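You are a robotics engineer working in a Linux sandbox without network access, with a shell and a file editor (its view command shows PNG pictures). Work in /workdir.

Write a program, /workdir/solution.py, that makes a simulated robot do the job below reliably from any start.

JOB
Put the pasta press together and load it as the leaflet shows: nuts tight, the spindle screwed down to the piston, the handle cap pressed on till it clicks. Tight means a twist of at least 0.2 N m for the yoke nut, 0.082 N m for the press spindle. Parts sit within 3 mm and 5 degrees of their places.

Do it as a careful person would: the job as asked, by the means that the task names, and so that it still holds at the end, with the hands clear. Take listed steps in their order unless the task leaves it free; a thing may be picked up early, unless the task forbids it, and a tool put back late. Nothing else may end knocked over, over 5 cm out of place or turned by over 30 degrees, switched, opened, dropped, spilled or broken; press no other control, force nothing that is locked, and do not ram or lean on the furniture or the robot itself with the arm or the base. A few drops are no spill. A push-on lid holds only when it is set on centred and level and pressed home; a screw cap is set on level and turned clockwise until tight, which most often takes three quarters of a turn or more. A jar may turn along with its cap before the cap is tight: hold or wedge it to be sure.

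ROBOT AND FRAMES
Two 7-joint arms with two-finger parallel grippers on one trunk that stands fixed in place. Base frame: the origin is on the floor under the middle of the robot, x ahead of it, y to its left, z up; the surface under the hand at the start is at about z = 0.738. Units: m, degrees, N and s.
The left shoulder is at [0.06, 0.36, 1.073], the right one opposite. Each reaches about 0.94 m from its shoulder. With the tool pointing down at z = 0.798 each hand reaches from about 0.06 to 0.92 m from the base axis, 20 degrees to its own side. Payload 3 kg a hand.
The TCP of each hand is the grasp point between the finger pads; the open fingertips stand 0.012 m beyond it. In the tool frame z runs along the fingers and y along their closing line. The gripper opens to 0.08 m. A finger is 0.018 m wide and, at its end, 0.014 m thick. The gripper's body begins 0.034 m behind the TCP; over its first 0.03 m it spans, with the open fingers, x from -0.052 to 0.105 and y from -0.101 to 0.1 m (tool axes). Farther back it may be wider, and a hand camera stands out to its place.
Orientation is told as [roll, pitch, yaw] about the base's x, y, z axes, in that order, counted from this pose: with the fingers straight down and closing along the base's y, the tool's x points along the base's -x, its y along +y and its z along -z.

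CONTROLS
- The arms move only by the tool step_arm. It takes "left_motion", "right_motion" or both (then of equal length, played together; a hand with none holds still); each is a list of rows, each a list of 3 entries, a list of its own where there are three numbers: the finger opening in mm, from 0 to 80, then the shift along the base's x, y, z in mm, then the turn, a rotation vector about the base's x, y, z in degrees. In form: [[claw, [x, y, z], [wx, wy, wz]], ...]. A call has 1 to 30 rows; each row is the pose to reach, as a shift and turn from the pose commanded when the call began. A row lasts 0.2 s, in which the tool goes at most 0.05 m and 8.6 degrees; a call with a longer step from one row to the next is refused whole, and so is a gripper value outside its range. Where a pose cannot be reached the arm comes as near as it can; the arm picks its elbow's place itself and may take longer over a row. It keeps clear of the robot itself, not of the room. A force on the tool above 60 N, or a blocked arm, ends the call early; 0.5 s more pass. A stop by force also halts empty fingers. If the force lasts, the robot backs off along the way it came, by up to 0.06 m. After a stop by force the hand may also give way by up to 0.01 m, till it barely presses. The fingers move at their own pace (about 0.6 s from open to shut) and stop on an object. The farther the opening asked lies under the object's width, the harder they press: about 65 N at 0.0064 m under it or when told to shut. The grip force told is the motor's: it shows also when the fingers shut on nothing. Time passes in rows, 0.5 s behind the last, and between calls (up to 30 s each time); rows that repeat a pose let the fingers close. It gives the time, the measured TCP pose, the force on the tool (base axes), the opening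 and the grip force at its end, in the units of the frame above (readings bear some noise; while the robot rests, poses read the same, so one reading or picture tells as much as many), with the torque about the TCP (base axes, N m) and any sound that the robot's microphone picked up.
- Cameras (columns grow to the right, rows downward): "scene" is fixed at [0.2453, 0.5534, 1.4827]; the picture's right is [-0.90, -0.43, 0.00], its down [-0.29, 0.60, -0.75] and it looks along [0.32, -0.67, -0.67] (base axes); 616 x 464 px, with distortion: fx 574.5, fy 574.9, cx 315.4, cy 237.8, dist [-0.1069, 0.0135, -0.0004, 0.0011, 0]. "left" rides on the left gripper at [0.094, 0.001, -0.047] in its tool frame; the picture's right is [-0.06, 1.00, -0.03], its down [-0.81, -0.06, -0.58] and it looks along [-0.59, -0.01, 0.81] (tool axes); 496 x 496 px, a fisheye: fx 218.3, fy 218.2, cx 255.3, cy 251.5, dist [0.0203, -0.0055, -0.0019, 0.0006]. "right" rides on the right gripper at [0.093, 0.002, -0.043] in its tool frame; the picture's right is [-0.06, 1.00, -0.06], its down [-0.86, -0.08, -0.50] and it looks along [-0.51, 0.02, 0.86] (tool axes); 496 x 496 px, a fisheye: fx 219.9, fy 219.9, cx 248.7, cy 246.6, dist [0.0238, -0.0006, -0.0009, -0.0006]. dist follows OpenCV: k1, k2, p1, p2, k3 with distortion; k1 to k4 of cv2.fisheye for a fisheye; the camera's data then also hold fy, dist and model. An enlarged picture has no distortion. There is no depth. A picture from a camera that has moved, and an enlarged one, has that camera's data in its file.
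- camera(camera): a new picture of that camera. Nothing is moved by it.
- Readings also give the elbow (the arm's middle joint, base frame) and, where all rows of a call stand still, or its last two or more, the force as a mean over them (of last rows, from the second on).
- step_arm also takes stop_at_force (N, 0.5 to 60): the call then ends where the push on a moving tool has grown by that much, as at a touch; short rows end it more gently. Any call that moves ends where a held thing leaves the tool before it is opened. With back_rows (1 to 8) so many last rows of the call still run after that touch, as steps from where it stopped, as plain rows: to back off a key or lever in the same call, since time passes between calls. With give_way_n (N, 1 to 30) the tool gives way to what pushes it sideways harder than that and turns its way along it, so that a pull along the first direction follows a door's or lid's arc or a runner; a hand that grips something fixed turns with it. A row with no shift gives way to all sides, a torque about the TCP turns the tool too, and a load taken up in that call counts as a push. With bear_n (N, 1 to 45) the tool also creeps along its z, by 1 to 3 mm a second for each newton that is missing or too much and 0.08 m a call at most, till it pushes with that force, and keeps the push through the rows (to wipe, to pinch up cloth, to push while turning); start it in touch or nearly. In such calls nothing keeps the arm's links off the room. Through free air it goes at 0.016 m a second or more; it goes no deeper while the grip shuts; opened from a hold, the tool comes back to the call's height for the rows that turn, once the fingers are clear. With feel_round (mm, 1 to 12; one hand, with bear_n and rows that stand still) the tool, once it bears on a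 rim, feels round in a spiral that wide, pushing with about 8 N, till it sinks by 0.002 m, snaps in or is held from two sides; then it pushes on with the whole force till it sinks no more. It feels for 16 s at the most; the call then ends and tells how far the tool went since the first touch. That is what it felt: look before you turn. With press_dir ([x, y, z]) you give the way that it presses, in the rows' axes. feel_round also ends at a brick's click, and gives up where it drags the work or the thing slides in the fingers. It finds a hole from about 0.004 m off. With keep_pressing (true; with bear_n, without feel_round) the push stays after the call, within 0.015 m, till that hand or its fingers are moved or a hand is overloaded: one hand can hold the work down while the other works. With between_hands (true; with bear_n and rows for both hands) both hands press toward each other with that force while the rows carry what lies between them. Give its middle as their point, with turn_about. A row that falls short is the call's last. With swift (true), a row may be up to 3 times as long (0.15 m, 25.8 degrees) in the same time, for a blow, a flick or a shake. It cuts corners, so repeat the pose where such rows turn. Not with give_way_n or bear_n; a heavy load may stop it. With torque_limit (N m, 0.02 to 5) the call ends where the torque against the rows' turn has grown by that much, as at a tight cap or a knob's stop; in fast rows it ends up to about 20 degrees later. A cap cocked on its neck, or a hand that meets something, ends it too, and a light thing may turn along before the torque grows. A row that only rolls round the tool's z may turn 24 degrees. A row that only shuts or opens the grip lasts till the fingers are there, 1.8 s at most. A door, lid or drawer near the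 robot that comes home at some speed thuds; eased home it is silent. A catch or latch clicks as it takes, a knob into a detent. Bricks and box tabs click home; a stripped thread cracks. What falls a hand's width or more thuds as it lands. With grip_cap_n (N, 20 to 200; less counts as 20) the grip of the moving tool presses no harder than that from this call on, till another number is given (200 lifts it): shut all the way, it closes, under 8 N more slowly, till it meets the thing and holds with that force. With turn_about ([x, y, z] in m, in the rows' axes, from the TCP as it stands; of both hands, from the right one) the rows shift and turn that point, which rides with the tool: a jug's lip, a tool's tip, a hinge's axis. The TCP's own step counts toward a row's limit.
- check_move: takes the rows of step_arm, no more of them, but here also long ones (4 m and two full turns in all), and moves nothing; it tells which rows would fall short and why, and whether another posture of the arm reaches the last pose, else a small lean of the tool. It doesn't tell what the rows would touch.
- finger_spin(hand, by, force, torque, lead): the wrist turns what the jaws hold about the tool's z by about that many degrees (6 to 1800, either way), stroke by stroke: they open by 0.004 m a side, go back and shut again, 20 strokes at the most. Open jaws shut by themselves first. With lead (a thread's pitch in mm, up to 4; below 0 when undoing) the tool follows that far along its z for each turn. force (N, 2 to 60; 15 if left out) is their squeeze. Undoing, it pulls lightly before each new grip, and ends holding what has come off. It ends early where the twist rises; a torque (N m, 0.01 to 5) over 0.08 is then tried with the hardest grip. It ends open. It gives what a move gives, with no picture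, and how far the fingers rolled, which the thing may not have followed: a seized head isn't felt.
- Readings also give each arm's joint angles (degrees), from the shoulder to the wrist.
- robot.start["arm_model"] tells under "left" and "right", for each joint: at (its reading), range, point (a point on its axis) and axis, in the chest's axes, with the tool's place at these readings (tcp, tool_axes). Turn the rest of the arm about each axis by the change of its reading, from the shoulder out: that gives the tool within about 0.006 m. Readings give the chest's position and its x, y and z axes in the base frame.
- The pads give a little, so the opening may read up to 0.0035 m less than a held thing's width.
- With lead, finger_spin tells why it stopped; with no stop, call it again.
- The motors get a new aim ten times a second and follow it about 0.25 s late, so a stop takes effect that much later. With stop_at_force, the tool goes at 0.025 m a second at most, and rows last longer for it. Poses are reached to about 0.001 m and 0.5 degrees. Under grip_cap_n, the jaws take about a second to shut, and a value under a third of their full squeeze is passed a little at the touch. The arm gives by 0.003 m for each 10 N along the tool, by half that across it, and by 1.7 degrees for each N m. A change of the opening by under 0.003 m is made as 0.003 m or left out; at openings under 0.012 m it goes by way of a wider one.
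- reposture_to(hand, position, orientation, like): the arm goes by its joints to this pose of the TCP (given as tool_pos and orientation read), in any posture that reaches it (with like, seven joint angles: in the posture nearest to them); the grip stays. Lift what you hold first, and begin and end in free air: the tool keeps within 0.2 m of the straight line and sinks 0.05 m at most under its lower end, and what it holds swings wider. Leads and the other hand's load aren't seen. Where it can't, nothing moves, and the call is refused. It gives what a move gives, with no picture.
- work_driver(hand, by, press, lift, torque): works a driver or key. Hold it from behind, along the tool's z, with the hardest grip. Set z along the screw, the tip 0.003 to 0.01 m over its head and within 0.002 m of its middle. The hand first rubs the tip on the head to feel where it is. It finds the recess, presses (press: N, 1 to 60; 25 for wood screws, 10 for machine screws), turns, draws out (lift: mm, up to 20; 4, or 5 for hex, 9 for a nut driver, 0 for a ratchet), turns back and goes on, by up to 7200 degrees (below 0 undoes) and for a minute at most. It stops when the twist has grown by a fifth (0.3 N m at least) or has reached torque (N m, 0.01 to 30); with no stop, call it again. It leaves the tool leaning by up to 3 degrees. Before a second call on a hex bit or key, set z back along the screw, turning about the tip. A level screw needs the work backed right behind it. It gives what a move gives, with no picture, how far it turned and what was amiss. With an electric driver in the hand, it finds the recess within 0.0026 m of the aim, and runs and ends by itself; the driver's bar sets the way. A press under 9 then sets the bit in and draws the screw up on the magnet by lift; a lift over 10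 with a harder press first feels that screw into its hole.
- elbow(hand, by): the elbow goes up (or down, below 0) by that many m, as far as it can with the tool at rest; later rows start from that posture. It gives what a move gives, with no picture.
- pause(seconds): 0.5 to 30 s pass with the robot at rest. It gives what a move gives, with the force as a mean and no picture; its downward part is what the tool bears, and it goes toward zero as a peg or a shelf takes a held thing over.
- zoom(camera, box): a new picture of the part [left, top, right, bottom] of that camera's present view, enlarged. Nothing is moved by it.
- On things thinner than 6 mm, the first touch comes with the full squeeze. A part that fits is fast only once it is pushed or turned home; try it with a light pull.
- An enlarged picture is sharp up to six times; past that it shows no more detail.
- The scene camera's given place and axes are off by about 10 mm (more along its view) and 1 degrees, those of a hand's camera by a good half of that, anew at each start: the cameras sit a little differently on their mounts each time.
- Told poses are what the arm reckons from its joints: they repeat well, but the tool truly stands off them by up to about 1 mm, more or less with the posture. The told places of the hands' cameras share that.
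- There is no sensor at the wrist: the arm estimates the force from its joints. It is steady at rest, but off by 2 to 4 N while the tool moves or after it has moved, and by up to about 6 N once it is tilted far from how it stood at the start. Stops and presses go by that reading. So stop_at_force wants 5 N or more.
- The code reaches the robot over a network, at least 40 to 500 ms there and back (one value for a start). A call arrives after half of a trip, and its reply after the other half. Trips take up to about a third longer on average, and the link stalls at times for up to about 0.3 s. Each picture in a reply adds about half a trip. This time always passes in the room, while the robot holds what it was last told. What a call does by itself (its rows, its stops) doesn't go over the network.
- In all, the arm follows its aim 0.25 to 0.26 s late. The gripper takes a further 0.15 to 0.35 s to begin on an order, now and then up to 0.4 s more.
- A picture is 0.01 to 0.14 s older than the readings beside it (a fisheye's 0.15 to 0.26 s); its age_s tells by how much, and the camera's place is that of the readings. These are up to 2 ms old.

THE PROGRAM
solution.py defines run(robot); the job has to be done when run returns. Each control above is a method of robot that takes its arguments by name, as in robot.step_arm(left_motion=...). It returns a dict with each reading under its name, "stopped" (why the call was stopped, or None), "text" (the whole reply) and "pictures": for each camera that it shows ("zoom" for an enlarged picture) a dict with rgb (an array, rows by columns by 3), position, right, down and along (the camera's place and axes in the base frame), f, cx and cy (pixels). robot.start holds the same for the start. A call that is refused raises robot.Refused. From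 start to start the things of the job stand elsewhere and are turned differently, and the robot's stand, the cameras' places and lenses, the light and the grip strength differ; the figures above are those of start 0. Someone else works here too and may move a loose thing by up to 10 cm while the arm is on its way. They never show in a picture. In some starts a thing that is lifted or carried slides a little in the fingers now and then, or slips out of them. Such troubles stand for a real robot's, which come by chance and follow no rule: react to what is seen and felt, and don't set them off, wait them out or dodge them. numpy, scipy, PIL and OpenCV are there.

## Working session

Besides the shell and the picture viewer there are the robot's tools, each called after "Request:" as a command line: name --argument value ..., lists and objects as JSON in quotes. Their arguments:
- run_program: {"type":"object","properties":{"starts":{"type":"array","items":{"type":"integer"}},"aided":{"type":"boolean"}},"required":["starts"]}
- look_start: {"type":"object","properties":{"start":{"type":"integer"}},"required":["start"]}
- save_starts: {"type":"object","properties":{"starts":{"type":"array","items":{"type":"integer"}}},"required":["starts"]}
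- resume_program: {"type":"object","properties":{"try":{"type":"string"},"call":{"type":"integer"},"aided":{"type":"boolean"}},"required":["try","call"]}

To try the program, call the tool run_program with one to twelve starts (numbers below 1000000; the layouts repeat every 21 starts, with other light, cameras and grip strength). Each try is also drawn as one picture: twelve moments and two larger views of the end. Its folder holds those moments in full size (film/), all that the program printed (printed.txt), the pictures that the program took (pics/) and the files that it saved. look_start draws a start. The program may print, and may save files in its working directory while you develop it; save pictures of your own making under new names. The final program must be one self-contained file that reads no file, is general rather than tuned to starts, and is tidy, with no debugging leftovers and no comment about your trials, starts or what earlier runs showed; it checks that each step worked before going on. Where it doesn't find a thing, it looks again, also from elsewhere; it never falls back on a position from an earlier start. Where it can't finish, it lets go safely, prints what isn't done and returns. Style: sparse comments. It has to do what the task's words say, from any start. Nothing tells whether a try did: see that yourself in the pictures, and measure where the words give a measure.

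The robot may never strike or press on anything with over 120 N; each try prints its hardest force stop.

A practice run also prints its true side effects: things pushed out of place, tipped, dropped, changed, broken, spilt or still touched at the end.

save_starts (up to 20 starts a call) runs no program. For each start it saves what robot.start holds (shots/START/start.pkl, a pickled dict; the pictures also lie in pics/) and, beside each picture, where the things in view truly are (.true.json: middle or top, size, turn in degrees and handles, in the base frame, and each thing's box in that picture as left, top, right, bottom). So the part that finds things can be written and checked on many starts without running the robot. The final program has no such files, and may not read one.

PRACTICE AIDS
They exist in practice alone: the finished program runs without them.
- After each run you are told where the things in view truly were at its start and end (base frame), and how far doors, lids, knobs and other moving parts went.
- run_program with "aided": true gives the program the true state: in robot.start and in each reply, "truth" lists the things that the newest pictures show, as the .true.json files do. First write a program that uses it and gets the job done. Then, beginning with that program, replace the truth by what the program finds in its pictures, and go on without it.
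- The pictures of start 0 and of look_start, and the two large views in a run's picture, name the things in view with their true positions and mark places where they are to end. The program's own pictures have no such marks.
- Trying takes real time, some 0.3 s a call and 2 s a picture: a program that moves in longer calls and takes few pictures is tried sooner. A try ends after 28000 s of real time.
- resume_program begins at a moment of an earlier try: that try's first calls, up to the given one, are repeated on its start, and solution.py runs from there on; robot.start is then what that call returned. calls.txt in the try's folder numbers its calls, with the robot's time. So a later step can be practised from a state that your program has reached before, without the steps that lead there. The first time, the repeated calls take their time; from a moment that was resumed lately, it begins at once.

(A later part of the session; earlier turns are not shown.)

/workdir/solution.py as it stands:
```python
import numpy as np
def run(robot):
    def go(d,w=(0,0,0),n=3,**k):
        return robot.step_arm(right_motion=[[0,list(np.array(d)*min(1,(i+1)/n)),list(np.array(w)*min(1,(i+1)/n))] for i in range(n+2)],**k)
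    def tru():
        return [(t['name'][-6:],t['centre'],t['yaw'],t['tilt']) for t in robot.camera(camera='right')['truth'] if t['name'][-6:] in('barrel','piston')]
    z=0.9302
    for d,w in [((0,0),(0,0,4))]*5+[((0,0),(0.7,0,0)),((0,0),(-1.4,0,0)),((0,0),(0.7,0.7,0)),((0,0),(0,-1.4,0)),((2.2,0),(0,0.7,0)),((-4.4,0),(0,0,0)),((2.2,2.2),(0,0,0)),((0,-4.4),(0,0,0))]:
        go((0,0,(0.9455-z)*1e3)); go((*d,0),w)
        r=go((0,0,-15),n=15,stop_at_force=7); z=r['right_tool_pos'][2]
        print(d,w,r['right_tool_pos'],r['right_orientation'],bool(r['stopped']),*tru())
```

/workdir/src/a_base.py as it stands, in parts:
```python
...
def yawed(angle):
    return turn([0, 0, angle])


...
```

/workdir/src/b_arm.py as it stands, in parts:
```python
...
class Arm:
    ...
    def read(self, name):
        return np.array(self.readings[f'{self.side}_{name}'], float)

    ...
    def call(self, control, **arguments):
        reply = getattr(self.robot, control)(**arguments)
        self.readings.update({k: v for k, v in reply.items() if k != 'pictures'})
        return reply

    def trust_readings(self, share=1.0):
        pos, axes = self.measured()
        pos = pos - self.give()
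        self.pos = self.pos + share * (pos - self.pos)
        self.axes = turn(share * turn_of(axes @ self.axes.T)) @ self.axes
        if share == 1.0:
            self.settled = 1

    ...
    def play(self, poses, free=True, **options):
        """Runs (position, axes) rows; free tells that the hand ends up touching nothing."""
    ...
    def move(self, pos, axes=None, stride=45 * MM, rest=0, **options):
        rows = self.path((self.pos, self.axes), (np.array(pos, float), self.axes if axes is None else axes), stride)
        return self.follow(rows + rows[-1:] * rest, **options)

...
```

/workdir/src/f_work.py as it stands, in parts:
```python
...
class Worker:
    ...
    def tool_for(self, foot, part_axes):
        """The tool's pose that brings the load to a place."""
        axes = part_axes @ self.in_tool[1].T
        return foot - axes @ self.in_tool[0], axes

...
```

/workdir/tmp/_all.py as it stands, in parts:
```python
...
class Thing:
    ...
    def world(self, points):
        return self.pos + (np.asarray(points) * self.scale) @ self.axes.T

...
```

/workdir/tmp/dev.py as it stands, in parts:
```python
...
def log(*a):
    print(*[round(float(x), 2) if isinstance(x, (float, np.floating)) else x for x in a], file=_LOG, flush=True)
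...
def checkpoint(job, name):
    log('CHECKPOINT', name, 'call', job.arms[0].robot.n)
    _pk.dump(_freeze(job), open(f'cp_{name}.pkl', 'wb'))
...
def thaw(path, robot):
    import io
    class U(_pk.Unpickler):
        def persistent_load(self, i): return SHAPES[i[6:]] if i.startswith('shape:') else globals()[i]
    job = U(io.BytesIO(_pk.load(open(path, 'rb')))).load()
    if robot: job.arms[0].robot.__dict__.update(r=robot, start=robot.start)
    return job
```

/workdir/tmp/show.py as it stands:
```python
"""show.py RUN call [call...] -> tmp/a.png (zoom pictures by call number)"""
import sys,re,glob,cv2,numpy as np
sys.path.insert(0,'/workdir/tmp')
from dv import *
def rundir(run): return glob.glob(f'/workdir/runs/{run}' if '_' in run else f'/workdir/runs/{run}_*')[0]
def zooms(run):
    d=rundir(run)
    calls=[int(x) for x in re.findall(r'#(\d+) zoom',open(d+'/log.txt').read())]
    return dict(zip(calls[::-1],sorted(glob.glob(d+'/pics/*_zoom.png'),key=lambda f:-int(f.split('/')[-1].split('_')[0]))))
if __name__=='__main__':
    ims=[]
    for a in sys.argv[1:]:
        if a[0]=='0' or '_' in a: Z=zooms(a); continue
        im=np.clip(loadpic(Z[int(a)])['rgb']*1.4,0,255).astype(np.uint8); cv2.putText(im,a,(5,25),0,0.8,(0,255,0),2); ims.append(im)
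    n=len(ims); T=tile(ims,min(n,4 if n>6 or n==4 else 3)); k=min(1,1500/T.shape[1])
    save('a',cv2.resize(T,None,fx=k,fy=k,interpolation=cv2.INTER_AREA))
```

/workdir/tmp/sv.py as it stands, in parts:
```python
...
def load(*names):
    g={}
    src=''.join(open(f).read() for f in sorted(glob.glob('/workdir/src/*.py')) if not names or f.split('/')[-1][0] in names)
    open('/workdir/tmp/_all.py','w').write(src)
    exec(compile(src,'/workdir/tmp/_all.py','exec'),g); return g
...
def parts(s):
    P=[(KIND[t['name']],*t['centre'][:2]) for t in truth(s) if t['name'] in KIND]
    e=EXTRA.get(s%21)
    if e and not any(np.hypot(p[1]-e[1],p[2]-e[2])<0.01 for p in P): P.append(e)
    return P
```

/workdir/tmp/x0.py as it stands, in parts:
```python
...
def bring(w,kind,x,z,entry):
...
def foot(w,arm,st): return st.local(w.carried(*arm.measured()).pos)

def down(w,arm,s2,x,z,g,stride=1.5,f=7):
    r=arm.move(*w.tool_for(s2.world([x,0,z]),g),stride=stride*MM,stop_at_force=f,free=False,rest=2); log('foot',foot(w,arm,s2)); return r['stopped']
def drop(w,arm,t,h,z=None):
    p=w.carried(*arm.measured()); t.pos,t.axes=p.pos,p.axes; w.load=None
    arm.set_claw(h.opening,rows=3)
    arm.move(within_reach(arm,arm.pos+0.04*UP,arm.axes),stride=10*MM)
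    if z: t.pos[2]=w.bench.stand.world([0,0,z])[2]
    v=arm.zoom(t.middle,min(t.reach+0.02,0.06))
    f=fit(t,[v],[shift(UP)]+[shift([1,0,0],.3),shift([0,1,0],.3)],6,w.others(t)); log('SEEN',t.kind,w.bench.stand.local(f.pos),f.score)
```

View /workdir/start0/pics/000_scene.png

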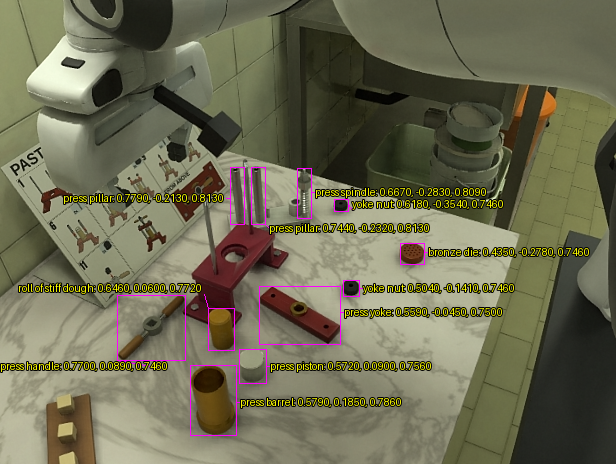

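```bash
cd /workdir && ls runs runs/016_start4 runs/016_start4/film; tmp/lg 016_start4 | tail -60; cat tmp/tr.py tmp/dv.py tmp/x1.py
```

```text
runs:
003_start5
004_start0
005_start0
005_start11
006_start1
007_start12
007_start15
008_start0
008_start1
008_start10
008_start11
008_start2
008_start3
008_start4
008_start5
008_start6
008_start7
008_start8
008_start9
009_start13
009_start14
009_start16
009_start17
009_start18
009_start19
009_start20
009_start33
009_start36
010_start19
011_start4
012_start4
013_start4
014_start4
015_start4
016_start4
017_start4
018_start4

runs/016_start4:
calls.txt
cp_dough.pkl
cp_nuton.pkl
cp_piston.pkl
cp_yoke.pkl
film
film.png
log.txt
pics
printed.txt
solution.py

runs/016_start4/film:
00_178s.png
01_200s.png
02_211s.png
03_237s.png
04_263s.png
05_294s.png
06_313s.png
07_353s.png
08_392s.png
09_455s.png
10_487s.png
11_519s.png
 #207 t329 r 4r c33 [-1. 1.4 0. ] -> [822.4 -196.1 909.5] F [-0.5 0. -0.4] Mz 0.17 o 33.3 g 0.0 
 #208 t331 r 9r c33 [-0. 0. -42.1] -> [822.5 -195.9 867.4] F [-1.3 -1. 2.1] Mz 0.2 o 33.3 g 0.1 
 #209 t334 r 5r c0 [0. 0. 0.] -> [822.5 -195.9 867.6] F [-1.3 -1.1 2.3] Mz 0.18 o 16.3 g 43.6 
opening 16.3 17.2
 #210 t337 r 13r c0 [0. 0. 60.] -> [822.1 -196. 927. ] F [-0.9 -0.5 -1.2] Mz 0.17 o 16.3 g 44.1 
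 #211 t342 r 20r c0 [-87.9 133. 173.8] -> [734.2 -63.1 1101.5] F [-0.9 -1.8 -0.8] Mz 0.09 o 16.3 g 43.8 
in hand pillar [1.04 0.06 -0.48] [-0. 0.28 -0. ] 0.44
stand [0.25 0.78 0. ] 0.09 0.51
 #217 t346 r 3r c0 [0.4 1.2 -6.3] -> [735.3 -61.3 1095. ] F [-1. -1.3 -0.6] Mz 0.07 o 16.3 g 43.7 
 #218 t348 r 11r c0 [-0.1 -0.1 -12.4] S7 -> [734.7 -61.5 1082.8] F [0.4 -1.1 0. ] Mz 0.09 o 16.3 g 44.7 
foot [59.96 0.23 237.26]
 #219 t353 r 22r c0 [0. 0. -108.8] S7 -> [735.3 -61.4 974.2] F [-1.9 -0.7 -1.6] Mz -0.11 o 16.3 g 44.1 
 #220 t356 r 8r c0 [0. 0. -29.7] S7 -> [735.2 -61.5 943.4] F [0.1 -1.2 0.1] Mz 0.16 o 16.3 g 44.4 
foot [60. -0.29 91.34]
 #221 t357 r 3r c33 [0. 0. 0.] -> [735.2 -61.5 943.4] F [-1. -1.2 0.9] Mz 0.12 o 33.3 g 0.0 
 #222 t359 r 7r c33 [0. 0. 40.] -> [735. -61.9 984.1] F [-0.2 -1. -0.9] Mz 0.15 o 33.3 g 0.1 
SEEN pillar [60.8 -0.52 79.62] 0.48
PLAN yoke 18.45 right 0 71.91 85.24
 #225 t366 r 19r c80 [-23.2 -328.8 -186.8] -> [712. -390.1 796.8] F [-3.2 -1.3 0.7] Mz -0.02 o 79.9 g 0.0 
sight yoke [-0.03 1.11 0. ] -0.04 0.49
 #229 t370 r 4r c50 [-0.1 1. 0.1] -> [711.5 -389.3 797.3] F [-2.6 -1.7 0.5] Mz -0.05 o 50.0 g 0.0 
 #230 t372 r 9r c50 [0. -0. -45.] -> [711.8 -389.6 752.4] F [-0.3 -0.9 1.3] Mz 0.09 o 50.0 g 0.1 
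 #231 t374 r 5r c0 [0. 0. 0.] -> [711.8 -389.6 752.5] F [-0.6 -0.3 0.3] Mz 0.11 o 34.4 g 43.6 
opening 34.4 34.39
 #232 t377 r 13r c0 [0. 0. 60.] -> [711.2 -390.2 812.1] F [-0.8 -1.4 -4. ] Mz 0.09 o 34.4 g 44.0 
 #233 t382 r 19r c0 [14.6 226.7 184.6] -> [725.8 -162.7 996.7] F [0.6 -0.9 -2.3] Mz 0.03 o 34.4 g 44.2 
in hand yoke [0.08 0.09 -0.68] [0. -0.07 0. ] 0.37
stand [0.55 0.57 0. ] 0.1 0.56
 #239 t386 r 3r c0 [0.7 0.6 -6.3] -> [727.2 -162.3 990.2] F [-1.1 -0.8 -2.9] Mz 0.14 o 34.4 g 43.8 
 #240 t391 r 22r c0 [-0.1 0. -32.5] S7 -> [726.7 -161.7 957.8] F [-0.6 -0.5 -3.1] Mz 0.19 o 34.4 g 44.0 
 #241 t392 r 9r c0 [-0. 0. -10.4] S7 -> [726.9 -161.5 955.3] F [0.2 -1.1 -0.1] Mz 0.23 o 34.4 g 44.5 TOUCH
foot [0.86 -0.07 212.99]
 #242 t394 r 3r c50 [0. 0. 0.] -> [726.9 -161.5 955.3] F [0.5 -1.4 1.9] Mz 0.21 o 50.3 g 0.0 
 #243 t396 r 7r c50 [0. 0. 40.] -> [726.5 -162.2 995.3] F [-0.1 -0.9 -1.6] Mz -0.04 o 50.3 g 0.0 
SEEN yoke [1.49 -0.6 212.66] 0.52
CHECKPOINT yoke call 245
PLAN nut 7.35 right 0 35.0 80.24
 #246 t402 r 19r c80 [-257.1 -173.1 -207.6] -> [469.4 -335.2 787.6] F [-0.8 -2.3 0.4] Mz 0.15 o 79.9 g 0.0 
sight nut [1.01 0.52 0. ] 0.0 0.58
 #249 t404 r 4r c45 [1.1 0.6 0. ] -> [470.4 -335. 787.7] F [-1. -2.1 -0.1] Mz 0.14 o 45.1 g 0.0 
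 #250 t407 r 8r c45 [0. 0.1 -34.5] -> [471. -334.3 753.2] F [-1.1 -0.5 -0.5] Mz 0.16 o 45.1 g 0.1 
 #251 t409 r 5r c0 [0. 0. 0.] -> [471. -334.3 753.3] F [-1.1 -0.5 -0.4] Mz 0.18 o 25.9 g 43.8 
opening 25.9 28.66
 #252 t412 r 12r c0 [0. 0. 60.] -> [470.6 -334.8 813.3] F [-1.5 -1. -0.6] Mz 0.06 o 25.9 g 44.3 
 #253 t417 r 21r c0 [254.2 157.6 184.6] -> [725. -176.8 998.7] F [-0.7 -0.3 -0.2] Mz 0.17 o 25.9 g 44.1 
in hand nut [-0.38 -0.11 0.01] [-0. -0.19 0. ] 0.43
stand [0.46 0.36 0. ] 0.2 0.57
 #259 t421 r 3r c0 [0.5 0. -5.9] -> [724.7 -176.8 991.5] F [0.2 -0.1 0.9] Mz 0.16 o 25.9 g 44.1 
 #260 t425 r 22r c0 [0.1 -0. -21.7] S7 -> [725.2 -176. 980.6] F [-1.4 0.7 1.3] Mz 0.23 o 25.9 g 44.0 TOUCH
foot [-59.15 0.2 237.91]
CHECKPOINT nuton call 262
 #263 t455 r finger_spin {'by': 360, 'lead': 1.5, 'torque': 0.3} -> [724.8 -177. 979.5] F [0.4 -2.7 1.4] Mz 0.21 o 41.1 g 0.1 {'fingers rolled': 360.0, 'strokes': 4}
 TEXT ['fingers rolled: 360.0', 'strokes: 4']
foot [-60.27 0.56 236.76] [2.5 30.6 15.9 90.1 -10.1 60.8 -58.4] [-0.2 0.8 79.7]
 #266 t486 r finger_spin {'by': 360, 'lead': 1.5, 'torque': 0.3} -> [725. -176.9 978.3] F [-0.8 -1.3 1.3] Mz 0.07 o 41.1 g 0.1 {'fingers rolled': 360.0, 'strokes': 4}
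 TEXT ['fingers rolled: 360.0', 'strokes: 4']
foot [-60.23 0.26 235.5 ] [2.7 30.5 15.7 90.5 -10.1 60.2 -58.1] [-0.5 0.7 79.4]
 #269 t518 r finger_spin {'by': 360, 'lead': 1.5, 'torque': 0.3} -> [724.9 -176.3 976.9] F [0.4 -0.1 0.6] Mz 0.03 o 41.1 g 0.2 {'fingers rolled': 360.0, 'strokes': 4}
 TEXT ['fingers rolled: 360.0', 'strokes: 4']
foot [-59.75 0.26 234.04] [3.2 30.4 15.3 90.8 -10.6 59.6 -57.1] [-1.1 1.1 78.9]
import json,glob,pickle,os
import numpy as np
def truth(s):
    th={}
    for c in ['scene','left','right']:
        for t in json.load(open(f'/workdir/shots/{s}/pics/000_{c}.true.json'))['things']:
            th[(t['name'],tuple(t['centre']))]=t
    return list(th.values())
def start(s): return pickle.load(open(f'/workdir/shots/{s}/start.pkl','rb'))
def all_starts(): return sorted(int(x) for x in os.listdir('/workdir/shots'))
import json,glob,cv2,numpy as np
def loadpic(f):
    d=json.load(open(f[:-4]+'.json')); d['rgb']=cv2.imread(f)[...,::-1].copy(); return d
def tile(ims,cols,size=None):
    if size: ims=[cv2.resize(i,(size,size),interpolation=cv2.INTER_AREA) for i in ims]
    H=max(i.shape[0] for i in ims); W=max(i.shape[1] for i in ims)
    ims=[np.pad(i,((0,H-i.shape[0]),(0,W-i.shape[1]),(0,0))) for i in ims]
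    while len(ims)%cols: ims.append(ims[0]*0)
    return np.vstack([np.hstack(ims[k:k+cols]) for k in range(0,len(ims),cols)])
def save(n,im): cv2.imwrite(f'/workdir/tmp/{n}.png',im[...,::-1])
def mkview(cls,d):
    v=cls.__new__(cls); v.__dict__.update(d); return v
def draw(view,things,others=(),gain=1.3):
    im=np.clip(view.rgb*gain,0,255).astype(np.uint8).copy()
    for t in things:
        for u,v in view.project(t.outline(view,[o for o in others if o is not t])[0]):
            cv2.circle(im,(int(u*16),int(v*16)),16,(0,255,255),-1,cv2.LINE_AA,4)
    return im

SEATS=[('die',0,76,80),('barrel',0,80,96),('dough',0,135,180),('piston',0,166,180),('pillar',-60,92,244),('pillar',60,92,244),('yoke',0,212,244)]
def plan(w,t,goal,rise):
    b=(np.inf,)
    for h in holds(w.arms,t):
        if h.cost>=b[0]: break
        c,a=h.easiest(w.bench,t.pos,symmetric_axes(t),0.05,[t])
        if c<np.inf:
            d,g=h.easiest(w.bench,goal.pos,symmetric_axes(goal),rise,[t])
            if h.cost+c+d<b[0]: b=(h.cost+c+d,h,a,g)
    log('PLAN',t.kind,b[0],b[1].arm.side,b[1].tilt,heading(b[2][:,0]),heading(b[3][:,0]))
    return b[1:]
def bring(w,kind,x,z,entry):
    st=w.bench.stand
    t=[t for t in w.bench.parts if t.kind==kind and t.pos[2]<w.bench.table+0.03][0]
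    goal=Thing(kind,st.scale,st.world([x,0,z]),st.axes)
    h,a,g=plan(w,t,goal,(entry-z+8)*st.scale); arm=h.arm
    w.grasp(t,h,a)
    w.travel(arm,*w.tool_for(st.world([x,0,entry+12]),g))
    V=w.inspect_load(arm)
    V.append(arm.zoom(st.world([0,0,80]),0.09))
    s2=fit(st,V,level_ways(st),2,w.others(st)+[w.carried(*arm.measured())]); log('stand',(s2.pos-st.pos)/MM,s2.yaw-st.yaw,s2.score)
    arm.move(*w.tool_for(s2.world([x,0,entry+6]),g),rest=2)
    return arm,t,h,g,s2
def foot(w,arm,st): return st.local(w.carried(*arm.measured()).pos)
def run(robot):
    w=Worker(Spy(robot)); w.survey(); checkpoint(w,'survey')
    log(w.bench.table*1e3,w.bench.stand.pos*1e3,w.bench.stand.scale*1e5,[(t.kind,round(float(t.score),2)) for t in w.bench.parts])
    for n,(kind,x,z,entry) in enumerate(SEATS):
        arm,t,h,g,s2=bring(w,kind,x,z,entry)
        r=arm.move(*w.tool_for(s2.world([x,0,entry-7]),g),stride=1.5*MM,stop_at_force=7,free=False,rest=2); log('foot',foot(w,arm,s2))
        if not r['stopped']:
            r=arm.move(*w.tool_for(s2.world([x,0,z-(0 if kind in('dough','pillar') else 10)]),g),stride=(5 if kind=='pillar' else 2)*MM,stop_at_force=7,free=False,rest=2); log('foot',foot(w,arm,s2))
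        p=w.carried(*arm.measured()); t.pos,t.axes=p.pos,p.axes; w.load=None
        arm.set_claw(h.opening,rows=3)
        arm.move(arm.pos+0.04*UP,stride=10*MM)
        if kind=='pillar': t.pos[2]=s2.world([0,0,80])[2]
        if kind=='dough': t.pos[2]=s2.world([0,0,96])[2]
        arm.zoom(t.middle,t.reach+0.02)
        checkpoint(w,f'{n}{kind}')
```

```bash
cd /workdir && cat > tmp/x3.py <<'EOF'
def tru(arm,*names):
    T=arm.call('camera',camera=arm.side).get('truth',[])
    log('TRUTH',[(t['name'][-6:],t['centre'],t['yaw'],t['tilt']) for t in T if any(n in t['name'] for n in names)])
def run(robot):
    w=thaw('/workdir/runs/016_start4/cp_dough.pkl',robot)
    arm,t,h,g,s2=bring(w,'piston',0,163,180)
    for d in np.arange(0,66,3):
        gg=yawed(-d)@g
        arm.move(*w.tool_for(s2.world([0,0,184]),gg),stride=3*MM,rest=2,free=False)
        log('TRY',d); down(w,arm,s2,0,170,gg,1,6); tru(arm,'piston','barrel')
        arm.move(*w.tool_for(s2.world([0,0,188]),gg),stride=3*MM,rest=2,free=False); tru(arm,'piston','barrel')
EOF
cat src/*.py tmp/dev.py tmp/x0.py tmp/x3.py > solution.py
```

```text
(no output)
```

Request:
resume_program --try "016_start4" --call 158 --aided true

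```text
start 4: the program ran to its end; ended at 417 s after 125 calls; force stops 0; side effects: press piston is still touched; picture: runs/019_start4/film.png
truly, at the start (base frame, m): bronze die middle [0.556, -0.15, 0.745], turned 106.0 degrees; press barrel middle [0.639, -0.226, 0.785], turned 109.0 degrees; roll of stiff dough middle [0.667, 0.124, 0.771], turned -93.0 degrees; press piston middle [0.577, -0.085, 0.756], turned 50.0 degrees; press pillar middle [0.823, -0.198, 0.812], turned -21.0 degrees; press pillar middle [0.836, -0.283, 0.812], turned 77.0 degrees; press yoke middle [0.724, -0.351, 0.75], turned -108.0 degrees; press handle middle [0.818, 0.143, 0.745], turned 1.0 degrees; yoke nut middle [0.469, -0.335, 0.745], turned 102.0 degrees; yoke nut middle [0.878, -0.39, 0.745], turned -128.0 degrees; press spindle middle [0.801, -0.315, 0.808], turned -70.0 degrees; handle cap middle [0.615, 0.128, 0.747], turned 128.0 degrees
truly, at the end (base frame, m): bronze die middle [0.73, -0.121, 0.816], turned 64.0 degrees; press barrel middle [0.73, -0.121, 0.874], turned 42.0 degrees; roll of stiff dough middle [0.731, -0.122, 0.857], turned -137.0 degrees; press piston middle [0.729, -0.121, 0.935], turned 22.0 degrees; press pillar middle [0.823, -0.198, 0.812], turned -21.0 degrees; press pillar middle [0.836, -0.283, 0.812], turned 77.0 degrees; press yoke middle [0.724, -0.351, 0.75], turned -108.0 degrees; press handle middle [0.818, 0.143, 0.745], turned 1.0 degrees; yoke nut middle [0.469, -0.335, 0.745], turned 102.0 degrees; yoke nut middle [0.878, -0.39, 0.745], turned -128.0 degrees; press spindle middle [0.801, -0.315, 0.808], turned -70.0 degrees; handle cap middle [0.615, 0.128, 0.747], turned 128.0 degrees; peg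 board middle [0.827, -0.27, 0.758], turned -95.0 degrees; pasta press leaflet middle [1.007, -0.144, 0.873], turned -95.0 degrees; sauce pot lid middle [0.65, 0.205, 0.752], turned -99.0 degrees; hard cheese cube middle [0.802, 0.231, 0.757], turned -115.0 degrees
```

```bash
cd /workdir && grep -E "TRY|foot|TRUTH" runs/019_start4/log.txt | sed "s/TRUTH//; s/[][()',]//g" | paste - - - - | cut -c1-260
```

```text
TRY 0	foot  -0.4    0.19 174.39	 barrel 0.73 -0.121 0.862 89.0 0 piston 0.729 -0.121 0.922 86.0 0	 barrel 0.73 -0.121 0.874 89.0 0 piston 0.73 -0.121 0.935 86.0 0
TRY 3	foot  -0.09  -0.6  174.5 	 barrel 0.73 -0.121 0.862 86.0 0 piston 0.73 -0.121 0.922 83.0 0	 barrel 0.729 -0.121 0.874 85.0 1 piston 0.728 -0.121 0.935 82.0 1
TRY 6	foot   0.1   -0.45 174.5 	 barrel 0.73 -0.121 0.862 83.0 0 piston 0.729 -0.121 0.922 79.0 0	 barrel 0.729 -0.121 0.875 83.0 0 piston 0.728 -0.121 0.935 79.0 0
TRY 9	foot   0.05   0.49 174.6 	 barrel 0.729 -0.121 0.862 80.0 0 piston 0.729 -0.121 0.922 77.0 0	 barrel 0.73 -0.121 0.874 80.0 0 piston 0.729 -0.121 0.935 77.0 0
TRY 12	foot   0.31  -0.76 174.28	 barrel 0.73 -0.12 0.862 77.0 0 piston 0.73 -0.121 0.922 73.0 0	 barrel 0.729 -0.121 0.874 77.0 0 piston 0.728 -0.121 0.935 73.0 0
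TRY 15	foot  -0.04   0.49 174.5 	 barrel 0.729 -0.121 0.862 74.0 0 piston 0.729 -0.121 0.922 71.0 0	 barrel 0.73 -0.121 0.875 74.0 0 piston 0.73 -0.121 0.935 71.0 0
TRY 18	foot   0.09  -0.32 174.5 	 barrel 0.729 -0.121 0.862 71.0 0 piston 0.73 -0.121 0.922 67.0 0	 barrel 0.729 -0.12 0.874 71.0 0 piston 0.729 -0.121 0.935 67.0 0
TRY 21	foot   0.09  -0.25 174.71	 barrel 0.729 -0.121 0.862 68.0 0 piston 0.729 -0.121 0.922 64.0 0	 barrel 0.729 -0.121 0.874 68.0 0 piston 0.729 -0.121 0.935 64.0 0
TRY 24	foot  -0.31  -0.16 174.71	 barrel 0.729 -0.121 0.862 65.0 0 piston 0.729 -0.121 0.922 62.0 0	 barrel 0.729 -0.12 0.874 65.0 0 piston 0.728 -0.121 0.935 62.0 0
TRY 27	foot  -0.08  -0.07 174.81	 barrel 0.729 -0.121 0.862 62.0 0 piston 0.729 -0.121 0.922 58.0 0	 barrel 0.729 -0.121 0.874 62.0 0 piston 0.729 -0.121 0.935 58.0 0
TRY 30	foot   0.08  -0.47 174.7 	 barrel 0.73 -0.121 0.862 59.0 0 piston 0.73 -0.121 0.922 56.0 0	 barrel 0.729 -0.12 0.874 59.0 0 piston 0.729 -0.12 0.935 55.0 0
TRY 33	foot  -0.29   0.26 174.29	 barrel 0.729 -0.121 0.862 56.0 0 piston 0.729 -0.121 0.922 52.0 1	 barrel 0.729 -0.121 0.875 56.0 1 piston 0.729 -0.121 0.935 52.0 1
TRY 36	foot  -0.06  -0.48 175.44	 barrel 0.729 -0.121 0.862 53.0 0 piston 0.729 -0.121 0.923 50.0 1	 barrel 0.729 -0.121 0.862 53.0 0 piston 0.729 -0.121 0.935 50.0 1
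TRY 39	foot   0.41   0.23 177.43	 barrel 0.729 -0.121 0.862 53.0 0 piston 0.729 -0.121 0.925 46.0 1	 barrel 0.729 -0.121 0.872 53.0 0 piston 0.728 -0.121 0.935 46.0 1
TRY 42	foot   0.46   0.21 177.32	 barrel 0.729 -0.121 0.862 50.0 0 piston 0.729 -0.121 0.925 43.0 0	 barrel 0.729 -0.121 0.862 51.0 0 piston 0.729 -0.122 0.937 44.0 1
TRY 45	foot  -0.25  -0.07 177.53	 barrel 0.729 -0.121 0.862 51.0 0 piston 0.729 -0.121 0.925 41.0 1	 barrel 0.729 -0.121 0.87 51.0 0 piston 0.729 -0.121 0.933 41.0 1
TRY 48	foot  -0.12  -0.22 177.43	 barrel 0.73 -0.121 0.862 47.0 0 piston 0.729 -0.121 0.925 37.0 1	 barrel 0.729 -0.121 0.862 47.0 0 piston 0.728 -0.12 0.935 37.0 0
TRY 51	foot   0.63   0.37 177.32	 barrel 0.729 -0.121 0.862 47.0 0 piston 0.729 -0.121 0.925 34.0 0	 barrel 0.73 -0.121 0.862 46.0 0 piston 0.729 -0.121 0.935 34.0 1
TRY 54	foot  -0.4   -0.15 177.32	 barrel 0.729 -0.121 0.862 46.0 0 piston 0.729 -0.121 0.925 31.0 1	 barrel 0.729 -0.12 0.87 46.0 1 piston 0.728 -0.121 0.933 31.0 1
TRY 57	foot   0.68   0.01 177.43	 barrel 0.73 -0.12 0.862 43.0 0 piston 0.729 -0.12 0.925 28.0 1	 barrel 0.729 -0.121 0.872 43.0 0 piston 0.729 -0.122 0.935 28.0 1
TRY 60	foot   0.05   0.37 177.43	 barrel 0.729 -0.121 0.862 41.0 0 piston 0.729 -0.121 0.925 26.0 1	 barrel 0.729 -0.122 0.871 40.0 0 piston 0.729 -0.122 0.935 25.0 0
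TRY 63	foot  -0.39  -0.25 174.49	 barrel 0.73 -0.121 0.862 42.0 0 piston 0.729 -0.121 0.922 22.0 0	 barrel 0.73 -0.121 0.874 42.0 0 piston 0.729 -0.121 0.935 22.0 0
```

```bash
cd /workdir
cat > tmp/x3.py <<'EOF'
def tru(arm,*names):
    T=arm.call('camera',camera=arm.side).get('truth',[])
    log('TRUTH',[(t['name'][-6:],t['centre'],t['yaw'],t['tilt']) for t in T if any(n in t['name'] for n in names)])
def run(robot):
    w=thaw('/workdir/runs/016_start4/cp_dough.pkl',robot)
    arm,t,h,g,s2=bring(w,'piston',0,163,180)
    g=yawed(-6)@g
    arm.move(*w.tool_for(s2.world([0,0,184]),g),stride=3*MM,rest=2,free=False)
    for z in (176,173,170,167,164):
        arm.move(*w.tool_for(s2.world([0,0,z]),g),stride=2*MM,rest=3,free=False); log('foot',foot(w,arm,s2)); tru(arm,'piston','barrel')
    for k in range(1,7):
        gg=yawed(-8*k)@g
        p,a=w.tool_for(s2.world([0,0,164]),gg)
        arm.play([(p,yawed(8-j)@a) for j in range(1,9)],free=False); log('foot',foot(w,arm,s2)); tru(arm,'piston','barrel')
EOF
cat src/*.py tmp/dev.py tmp/x0.py tmp/x3.py > solution.py
```

```text
(no output)
```

Request:
resume_program --try "016_start4" --call 158 --aided true

```text
start 4: the program crashed; ended at 289 s after 37 calls; force stops 0; side effects: press piston is still touched; picture: runs/020_start4/film.png
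truly, at the start (base frame, m): bronze die middle [0.556, -0.15, 0.745], turned 106.0 degrees; press barrel middle [0.639, -0.226, 0.785], turned 109.0 degrees; roll of stiff dough middle [0.667, 0.124, 0.771], turned -93.0 degrees; press piston middle [0.577, -0.085, 0.756], turned 50.0 degrees; press pillar middle [0.823, -0.198, 0.812], turned -21.0 degrees; press pillar middle [0.836, -0.283, 0.812], turned 77.0 degrees; press yoke middle [0.724, -0.351, 0.75], turned -108.0 degrees; press handle middle [0.818, 0.143, 0.745], turned 1.0 degrees; yoke nut middle [0.469, -0.335, 0.745], turned 102.0 degrees; yoke nut middle [0.878, -0.39, 0.745], turned -128.0 degrees; press spindle middle [0.801, -0.315, 0.808], turned -70.0 degrees; handle cap middle [0.615, 0.128, 0.747], turned 128.0 degrees
truly, at the end (base frame, m): press barrel middle [0.729, -0.12, 0.862], turned 73.0 degrees; roll of stiff dough middle [0.73, -0.12, 0.857], turned -138.0 degrees; press piston middle [0.729, -0.12, 0.919], turned 61.0 degrees; press pillar middle [0.823, -0.198, 0.812], turned -21.0 degrees; press pillar middle [0.836, -0.283, 0.812], turned 77.0 degrees; press yoke middle [0.724, -0.351, 0.75], turned -108.0 degrees; press handle middle [0.818, 0.143, 0.745], turned 1.0 degrees; yoke nut middle [0.469, -0.335, 0.745], turned 102.0 degrees; yoke nut middle [0.878, -0.39, 0.745], turned -128.0 degrees; press spindle middle [0.801, -0.315, 0.808], turned -70.0 degrees; handle cap middle [0.615, 0.128, 0.747], turned 128.0 degrees; peg board middle [0.827, -0.27, 0.758], turned -95.0 degrees; pasta press leaflet middle [1.007, -0.144, 0.873], turned -95.0 degrees; sauce pot lid middle [0.65, 0.205, 0.752], turned -99.0 degrees; hard cheese cube middle [0.802, 0.231, 0.757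], turned -115.0 degrees; hard cheese cube middle [0.827, 0.279, 0.757], turned -123.0 degrees
Traceback (most recent call last):
  File "solution.py", line 1177, in run
    arm.play([(p,yawed(8-j)@a) for j in range(1,9)],free=False); log('foot',foot(w,arm,s2)); tru(arm,'piston','barrel')
    ~~~~~~~~^^^^^^^^^^^^^^^^^^^^^^^^^^^^^^^^^^^^^^^^^^^^^^^^^^^
  File "solution.py", line 265, in play
    reply = self.call('step_arm', **{f'{self.side}_motion': rows}, **options)
  File "solution.py", line 244, in call
    reply = getattr(self.robot, control)(**arguments)
  File "solution.py", line 1094, in g
    r = f(**k)
Refused: row 1 steps farther than a row can; nothing moved
```

```bash
cd /workdir && tmp/lg 020_start4 "^stand" | sed "s/TRUTH//; s/[()',]//g"
```

```text
stand [-0.18 0.25 0. ] -0.12 0.48
 #173 t267 r 3r c0 [-0.2 0.7 -5.7] -> [729.3 -119.8 947.1] F [-0.3 -1.1 1.6] Mz 0.05 o 38.1 g 44.1 
 #174 t268 r 3r c0 [-0. 0. -1.9] -> [728.9 -120.2 944.9] F [-1.3 -0.8 -0.2] Mz 0.13 o 38.1 g 44.3 
 #175 t270 r 7r c0 [0. 0. -7.6] -> [729.5 -120.1 939.3] F [-0.1 -1.1 2.6] Mz 0.13 o 38.1 g 43.6 
foot [-0.18 -0.34 177.89]
 [barrel [0.731 -0.121 0.862] 89.0 0 piston [0.729 -0.121 0.926] 79.0 0]
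 #177 t272 r 5r c0 [0. 0. -2.9] -> [729.6 -119.9 938.5] F [0.3 -0.5 8.3] Mz 0.15 o 38.1 g 44.1 
foot [-0. -0.46 177.05]
 [barrel [0.73 -0.121 0.862] 89.0 0 piston [0.729 -0.121 0.925] 79.0 0]
 #179 t274 r 5r c0 [0. 0. -2.9] -> [729.9 -119.9 937.7] F [-1.4 -0.8 11. ] Mz 0.1 o 38.1 g 43.8 
foot [0.13 -0.91 176.21]
 [barrel [0.73 -0.121 0.862] 89.0 0 piston [0.73 -0.121 0.924] 79.0 1]
 #181 t275 r 5r c0 [0. 0. -2.9] -> [729.7 -119.6 936.2] F [-1.2 -2.4 12.4] Mz 0.14 o 38.1 g 44.0 
foot [0.43 -0.68 174.64]
 [barrel [0.73 -0.121 0.862] 89.0 0 piston [0.73 -0.121 0.922] 79.0 1]
 #183 t278 r 7r c0 [-0.7 -0.5 -6.4] -> [729.7 -119.4 935.8] F [-2.1 -2.3 20.7] Mz 0.22 o 38.1 g 44.0 
foot [0.58 -0.78 174.23]
 [barrel [0.73 -0.121 0.862] 89.0 0 piston [0.73 -0.121 0.922] 79.0 1]
 #185 t280 r 8r c0 [-0.9 -0.7 -3.6] -> [729.5 -119.7 933.3] F [-2.3 -2.5 24.1] Mz 0.29 o 38.1 g 44.1 
foot [-0.03 -0.33 171.61]
 [barrel [0.73 -0.121 0.862] 82.0 0 piston [0.729 -0.121 0.919] 71.0 0]
 #187 t282 r 8r c0 [0. 0. 0.] -> [729.4 -119.6 932.5] F [-2. -0.9 22.9] Mz 0.28 o 38.1 g 43.9 
foot [0.05 -0.19 170.77]
 [barrel [0.73 -0.121 0.862] 75.0 0 piston [0.729 -0.121 0.919] 64.0 0]
 #189 t285 r 8r c0 [0. 0. 0.] -> [729.7 -119.7 932.3] F [5. -2.9 21.3] Mz 3.51 o 38.1 g 44.1 
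foot [0.04 -0.53 170.56]
 [barrel [0.73 -0.121 0.862] 73.0 0 piston [0.73 -0.121 0.919] 61.0 0]
 #191 t287 r 8r c0 [0. 0. 0.] -> [729.7 -119.7 932.3] F [4.2 -10.3 20.9] Mz 12.08 o 38.1 g 43.7 
foot [0.04 -0.53 170.56]
 [barrel [0.73 -0.121 0.862] 73.0 0 piston [0.73 -0.121 0.919] 61.0 0]
 #193 t289 r 8r c0 [0. 0. 0.] -> [729.3 -118.5 932.6] F [-1. 1.6 2. ] Mz 0.13 o 38.1 g 43.7 {stopped: stopped in row 6 right hand: the arm was blocked hand on something outside; the commanded pose is now the measured one stops so far: 1}
foot [1.22 0.1 170.88]
 [barrel [0.729 -0.12 0.862] 73.0 0 piston [0.729 -0.12 0.919] 61.0 0]
```

```bash
cd /workdir
cat > tmp/x3.py <<'EOF'
def tru(arm,*names):
    T=arm.call('camera',camera=arm.side).get('truth',[])
    log('TRUTH',[(t['name'][-6:],t['centre'],t['foot_top_z'],t['yaw'],t['tilt']) for t in T if any(n in t['name'] for n in names)])
def spin(w,arm,s2,lead,torque,n,by=360):
    for k in range(n):
        r=arm.call('finger_spin',hand=arm.side,by=by,lead=lead,torque=torque); arm.trust_readings(); arm.resting=False
        log('foot',foot(w,arm,s2),arm.read('joint angles'),arm.read('orientation')); tru(arm,w.load.kind,'piston')
        if r['stopped'] or r['fingers rolled']<by-5: break
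    arm.claw=float(arm.read('opening'))
def run(robot):
    w=thaw('/workdir/runs/016_start4/cp_dough.pkl',robot)
    arm,t,h,g,s2=bring(w,'piston',0,163,180)
    for k in range(6):
        f=foot(w,arm,s2); log('foot',f)
        if f[2]<161.5: break
        arm.move(arm.pos-UP*(f[2]-160.7)*s2.scale,stride=2*MM,rest=3,free=False)
    drop(w,arm,t,h); tru(arm,'piston','barrel','dough'); checkpoint(w,'piston')
    for x in (-60,60):
        arm,t,h,g,s2=bring(w,'pillar',x,92,244)
        down(w,arm,s2,x,237,g) or down(w,arm,s2,x,92,g,5); drop(w,arm,t,h,80)
    arm,t,h,g,s2=bring(w,'yoke',0,212,244)
    down(w,arm,s2,0,205,g); drop(w,arm,t,h); checkpoint(w,'yoke')
    w.bench.parts.sort(key=lambda t:t.pos[0])
    arm,t,h,g,s2=bring(w,'nut',-60,228,244)
    down(w,arm,s2,-60,222,g,1); checkpoint(w,'nuton')
    spin(w,arm,s2,1.25,0.3,6,720); drop(w,arm,t,h); checkpoint(w,'nut1')
    arm,t,h,g,s2=bring(w,'spindle',0,198,238)
    down(w,arm,s2,0,200,g,1); checkpoint(w,'spon'); tru(arm,'spindle')
    spin(w,arm,s2,4,0.12,10); drop(w,arm,t,h); checkpoint(w,'spindle')
EOF
cat src/*.py tmp/dev.py tmp/x0.py tmp/x3.py > solution.py
```

```text
(no output)
```

Request:
resume_program --try "016_start4" --call 158 --aided true

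```text
start 4: the program ran to its end; ended at 779 s after 151 calls; force stops 0; side effects: the hand isn't clear of press spindle; picture: runs/021_start4/film.png
truly, at the start (base frame, m): bronze die middle [0.556, -0.15, 0.745], turned 106.0 degrees; press barrel middle [0.639, -0.226, 0.785], turned 109.0 degrees; roll of stiff dough middle [0.667, 0.124, 0.771], turned -93.0 degrees; press piston middle [0.577, -0.085, 0.756], turned 50.0 degrees; press pillar middle [0.823, -0.198, 0.812], turned -21.0 degrees; press pillar middle [0.836, -0.283, 0.812], turned 77.0 degrees; press yoke middle [0.724, -0.351, 0.75], turned -108.0 degrees; press handle middle [0.818, 0.143, 0.745], turned 1.0 degrees; yoke nut middle [0.469, -0.335, 0.745], turned 102.0 degrees; yoke nut middle [0.878, -0.39, 0.745], turned -128.0 degrees; press spindle middle [0.801, -0.315, 0.808], turned -70.0 degrees; handle cap middle [0.615, 0.128, 0.747], turned 128.0 degrees
truly, at the end (base frame, m): press barrel middle [0.731, -0.12, 0.862], turned 89.0 degrees; press piston middle [0.731, -0.12, 0.909], turned 85.0 degrees; press pillar middle [0.735, -0.064, 0.877], turned -83.0 degrees; press pillar middle [0.724, -0.177, 0.877], turned 82.0 degrees; press yoke middle [0.729, -0.121, 0.953], turned -95.0 degrees; press handle middle [0.818, 0.143, 0.745], turned 1.0 degrees; yoke nut middle [0.725, -0.178, 0.965], turned 115.0 degrees; yoke nut middle [0.878, -0.39, 0.745], turned -128.0 degrees; press spindle middle [0.729, -0.121, 0.986], turned -177.0 degrees; handle cap middle [0.615, 0.128, 0.747], turned 128.0 degrees; pasta press leaflet middle [1.007, -0.144, 0.873], turned -95.0 degrees; peg board middle [0.827, -0.27, 0.758], turned -95.0 degrees
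```

```bash
cd /workdir && tmp/lg 021_start4 "^stand" "CHECKPOINT piston" | head -24| sed "s/TRUTH//; s/[()',]//g"; W=420 tmp/lg 021_start4 "SEEN yoke" | grep -v " [0-9]*r c" | sed "s/TRUTH//; s/[()',]//g"
```

```text
stand [0.02 0.24 0. ] -0.08 0.49
 #173 t267 r 3r c0 [0. 0.6 -5.9] -> [729.7 -119.7 947.7] F [1.1 -1.1 -0.3] Mz 0.13 o 38.1 g 44.1 
foot [-0.35 0.12 186.57]
 #174 t270 r 16r c0 [0. 0. -24.7] -> [730.7 -119.6 933.6] F [-4.9 -3. 19.1] Mz 0.13 o 38.1 g 44.1 
foot [-0.08 -1.08 171.8 ]
 #175 t273 r 9r c0 [0. 0. -10.6] -> [731.1 -119.1 930.6] F [-6.4 -3.8 31. ] Mz 0.13 o 38.1 g 44.3 
foot [0.52 -1.66 168.66]
 #176 t275 r 7r c0 [0. 0. -7.6] -> [732. -118.6 925.9] F [-7.7 -2.8 35.3] Mz 0.11 o 38.1 g 44.2 
foot [1.16 -2.68 163.74]
 #177 t277 r 5r c0 [0. 0. -2.9] -> [732.3 -118.4 922.7] F [-5.8 -1.7 34.7] Mz 0.1 o 38.1 g 43.9 
foot [1.44 -3.02 160.39]
 #178 t279 r 3r c55 [0. 0. 0.] -> [732.3 -118.5 922.7] F [-1.3 -0.4 -0.1] Mz 0.03 o 55.1 g 0.0 
 #179 t281 r 7r c55 [0. 0. 40.] -> [729.4 -119.1 941.2] F [-0.9 -0.2 -1.8] Mz 0.02 o 55.1 g 0.1 
SEEN piston [1.73 -2.97 160.9 ] 0.38
 [barrel [0.731 -0.12 0.862] [0.814 0.91] 89.0 0  dough [0.732 -0.12 0.857] [0.824 0.89] -137.0 0 piston [0.731 -0.12 0.909] [0.891 0.927] 85.0 0]
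CHECKPOINT piston call 182
stand [0.66 0.84 0. ] 0.31 0.52
 #196 t306 r 3r c0 [1. 0.9 -6.3] -> [726.3 -176.1 1094.6] F [-0.6 -1.1 -2.3] Mz 0.11 o 16.3 g 44.3 
 #197 t308 r 11r c0 [-0.1 0. -12.3] S7 -> [726.1 -176.4 1082.5] F [0.3 0.3 -0.8] Mz 0.14 o 16.3 g 44.0 
foot [-60.15 -0.29 236.82]
 #198 t313 r 22r c0 [0. 0. -108.8] S7 -> [726.3 -175.9 973.7] F [-0.4 -1.4 -0.2] Mz 0.13 o 16.3 g 43.5 
 #199 t316 r 8r c0 [0. 0. -29.7] S7 -> [726.1 -175.7 943.9] F [-0.2 -0.4 -0.6] Mz 0.14 o 16.3 g 43.9 
foot [-59.42 -0.23 91.74]
 #200 t317 r 3r c33 [0. 0. 0.] -> [726. -175.8 943.9] F [0.4 -0.3 0.3] Mz 0.13 o 33.3 g 0.0 
SEEN yoke [1.15 -0.73 211.9 ] 0.51
CHECKPOINT yoke call 248
PLAN nut 7.31 right 0 35.0 80.24
sight nut [0.78 0.03 0. ] 0.0 0.57
opening 25.9 28.66
in hand nut [0.02 -0.01 0.18] [-0. 0.01 -0. ] 0.43
stand [0.58 0.21 0. ] 0.19 0.56
foot [-59.6 0.38 237.95]
CHECKPOINT nuton call 264
 #265 t479 r finger_spin {by: 720 lead: 1.25 torque: 0.3} -> [724.9 -176.8 977.8] F [-0.3 -0.4 0.7] Mz 0.13 o 41.4 g 0.1 {fingers rolled: 720.0 strokes: 6}
 TEXT [fingers rolled: 720.0 strokes: 6]
foot [-60.43 0.23 235.34] [2.7 30.5 15.7 90.5 -10.3 60.1 -58.7] [-0.6 0.8 80.2]
 [piston [0.731 -0.12 0.909] [0.891 0.927] 85.0 0 ke nut [0.725 -0.178 0.97] [0.962 0.977] 148.0 0 ke nut [0.878 -0.39 0.745] [0.738 0.753] -128.0 0]
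 #267 t533 r finger_spin {by: 720 lead: 1.25 torque: 0.3} -> [725. -176.9 975.8] F [-0.7 -0.5 1.4] Mz 0.15 o 41.1 g 0.1 {fingers rolled: 720.0 strokes: 6}
 TEXT [fingers rolled: 720.0 strokes: 6]
foot [-60.53 0.16 233.25] [2.8 30.7 15.5 90.5 -10.1 60. -58.3] [-0.5 0.8 79.7]
 [piston [0.731 -0.12 0.909] [0.891 0.927] 85.0 0 ke nut [0.725 -0.178 0.967] [0.96 0.975] 147.0 0 ke nut [0.878 -0.39 0.745] [0.738 0.753] -128.0 0]
 #269 t586 r finger_spin {by: 720 lead: 1.25 torque: 0.3} -> [725. -176.9 973.8] F [-0.1 -2.4 0.3] Mz 0.07 o 41.1 g 0.2 {fingers rolled: 720.0 strokes: 6}
 TEXT [fingers rolled: 720.0 strokes: 6]
foot [-60.54 -0.15 231.16] [3.1 30.2 15.2 91.9 -10.6 58.1 -57.6] [-1.6 0.7 79.3]
 [piston [0.731 -0.12 0.909] [0.891 0.927] 85.0 0 ke nut [0.725 -0.178 0.965] [0.957 0.973] 146.0 0 ke nut [0.878 -0.39 0.745] [0.738 0.753] -128.0 0]
 #271 t600 r finger_spin {by: 720 lead: 1.25 torque: 0.3} -> [725. -176.9 973.6] F [0.5 -2.2 -1.4] Mz 0.11 o 41.1 g 0.1 {stopped: the twist at the wrist rose to the torque asked for fingers rolled: 21.0 strokes: 2}
 TEXT [fingers rolled: 21.0 strokes: 2 stopped: the twist at the wrist rose to the torque asked for]
foot [-60.57 0.34 230.94] [7.1 30.1 10.3 91.1 -7.1 59. -27.7] [-1. 0.2 47.4]
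 [piston [0.731 -0.12 0.909] [0.891 0.927] 85.0 0 ke nut [0.725 -0.178 0.965] [0.957 0.973] 114.0 0 ke nut [0.878 -0.39 0.745] [0.738 0.753] -128.0 0]
SEEN nut [-60.26 -0.4 230.88] 0.46
CHECKPOINT nut1 call 277
PLAN spindle 4.74 right 0 50.0 65.24
sight spindle [0.08 0.07 0. ] 0.0 0.35
opening 26.3 26.75
in hand spindle [-0.16 -0.22 -0.19] [-0. -0.05 0. ] 0.34
stand [0.22 -0.1 0. ] 0.08 0.54
foot [0.71 -0.53 224.3 ]
CHECKPOINT spon call 293
 [pindle [0.729 -0.121 1.011] [0.952 1.069] -56.0 0]
 #295 t664 r finger_spin {by: 360 lead: 4 torque: 0.12} -> [729.7 -119.7 1035.5] F [-0.4 -1.1 -0.1] Mz 0.0 o 41.4 g 0.1 {fingers rolled: 360.0 strokes: 4}
 TEXT [fingers rolled: 360.0 strokes: 4]
foot [0.14 -0.27 218.44] [9.4 32.1 13.9 79. -8.1 70. -41.2] [-0.1 0.3 65.2]
 [piston [0.731 -0.12 0.909] [0.891 0.927] 85.0 0 pindle [0.729 -0.121 1.005] [0.946 1.064] -56.0 0]
 #297 t694 r finger_spin {by: 360 lead: 4 torque: 0.12} -> [729.6 -120.1 1030.1] F [-2.1 -0.8 0.1] Mz -0.01 o 41.4 g 0.0 {fingers rolled: 360.0 strokes: 4}
 TEXT [fingers rolled: 360.0 strokes: 4]
foot [-0.97 -0.64 212.79] [9.7 32.2 13.6 79.6 -8.6 69.2 -40.7] [-0.5 0.6 65. ]
 [piston [0.731 -0.12 0.909] [0.891 0.927] 85.0 0 pindle [0.729 -0.121 0.999] [0.941 1.058] -57.0 0]
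 #299 t725 r finger_spin {by: 360 lead: 4 torque: 0.12} -> [729.6 -119.8 1024.4] F [0.1 -2.2 -2.4] Mz 0.13 o 41.4 g 0.0 {fingers rolled: 360.0 strokes: 4}
 TEXT [fingers rolled: 360.0 strokes: 4]
foot [-1.17 -1.46 206.84] [9.9 32.2 13.4 80.5 -9. 68. -39.8] [-1.1 0.7 64.4]
 [piston [0.731 -0.12 0.909] [0.891 0.927] 85.0 0 pindle [0.729 -0.121 0.994] [0.935 1.052] -58.0 0]
 #301 t755 r finger_spin {by: 360 lead: 4 torque: 0.12} -> [729.6 -119.6 1018.9] F [0.4 -1.1 0.6] Mz 0.02 o 41.4 g 0.1 {fingers rolled: 360.0 strokes: 4}
 TEXT [fingers rolled: 360.0 strokes: 4]
foot [-0.78 -1.86 201.09] [9.8 32.2 13.4 81.3 -9.1 66.9 -39.5] [-1.3 0.5 64.3]
 [piston [0.731 -0.12 0.909] [0.891 0.927] 85.0 0 pindle [0.729 -0.121 0.988] [0.929 1.046] -60.0 0]
 #303 t773 r finger_spin {by: 360 lead: 4 torque: 0.12} -> [729.3 -119.8 1017.3] F [0.3 -0.9 -1.9] Mz 0.05 o 41.4 g 0.0 {stopped: the twist at the wrist rose to the torque asked for fingers rolled: 120.0 strokes: 3}
 TEXT [fingers rolled: 120.0 strokes: 3 stopped: the twist at the wrist rose to the torque asked for]
foot [-1.56 -2.12 199.44] [17.8 31.3 3. 82.1 -3.5 65.7 24.7] [-1.1 -1.4 -2.9]
 [piston [0.731 -0.12 0.909] [0.891 0.927] 85.0 0 pindle [0.729 -0.121 0.986] [0.927 1.045] -177.0 0]
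SEEN spindle [-1.7 -2.37 199.32] 0.4
CHECKPOINT spindle call 309
```

```bash
cd /workdir
python tmp/show.py 021 277 309
```

```text
(no output)
```

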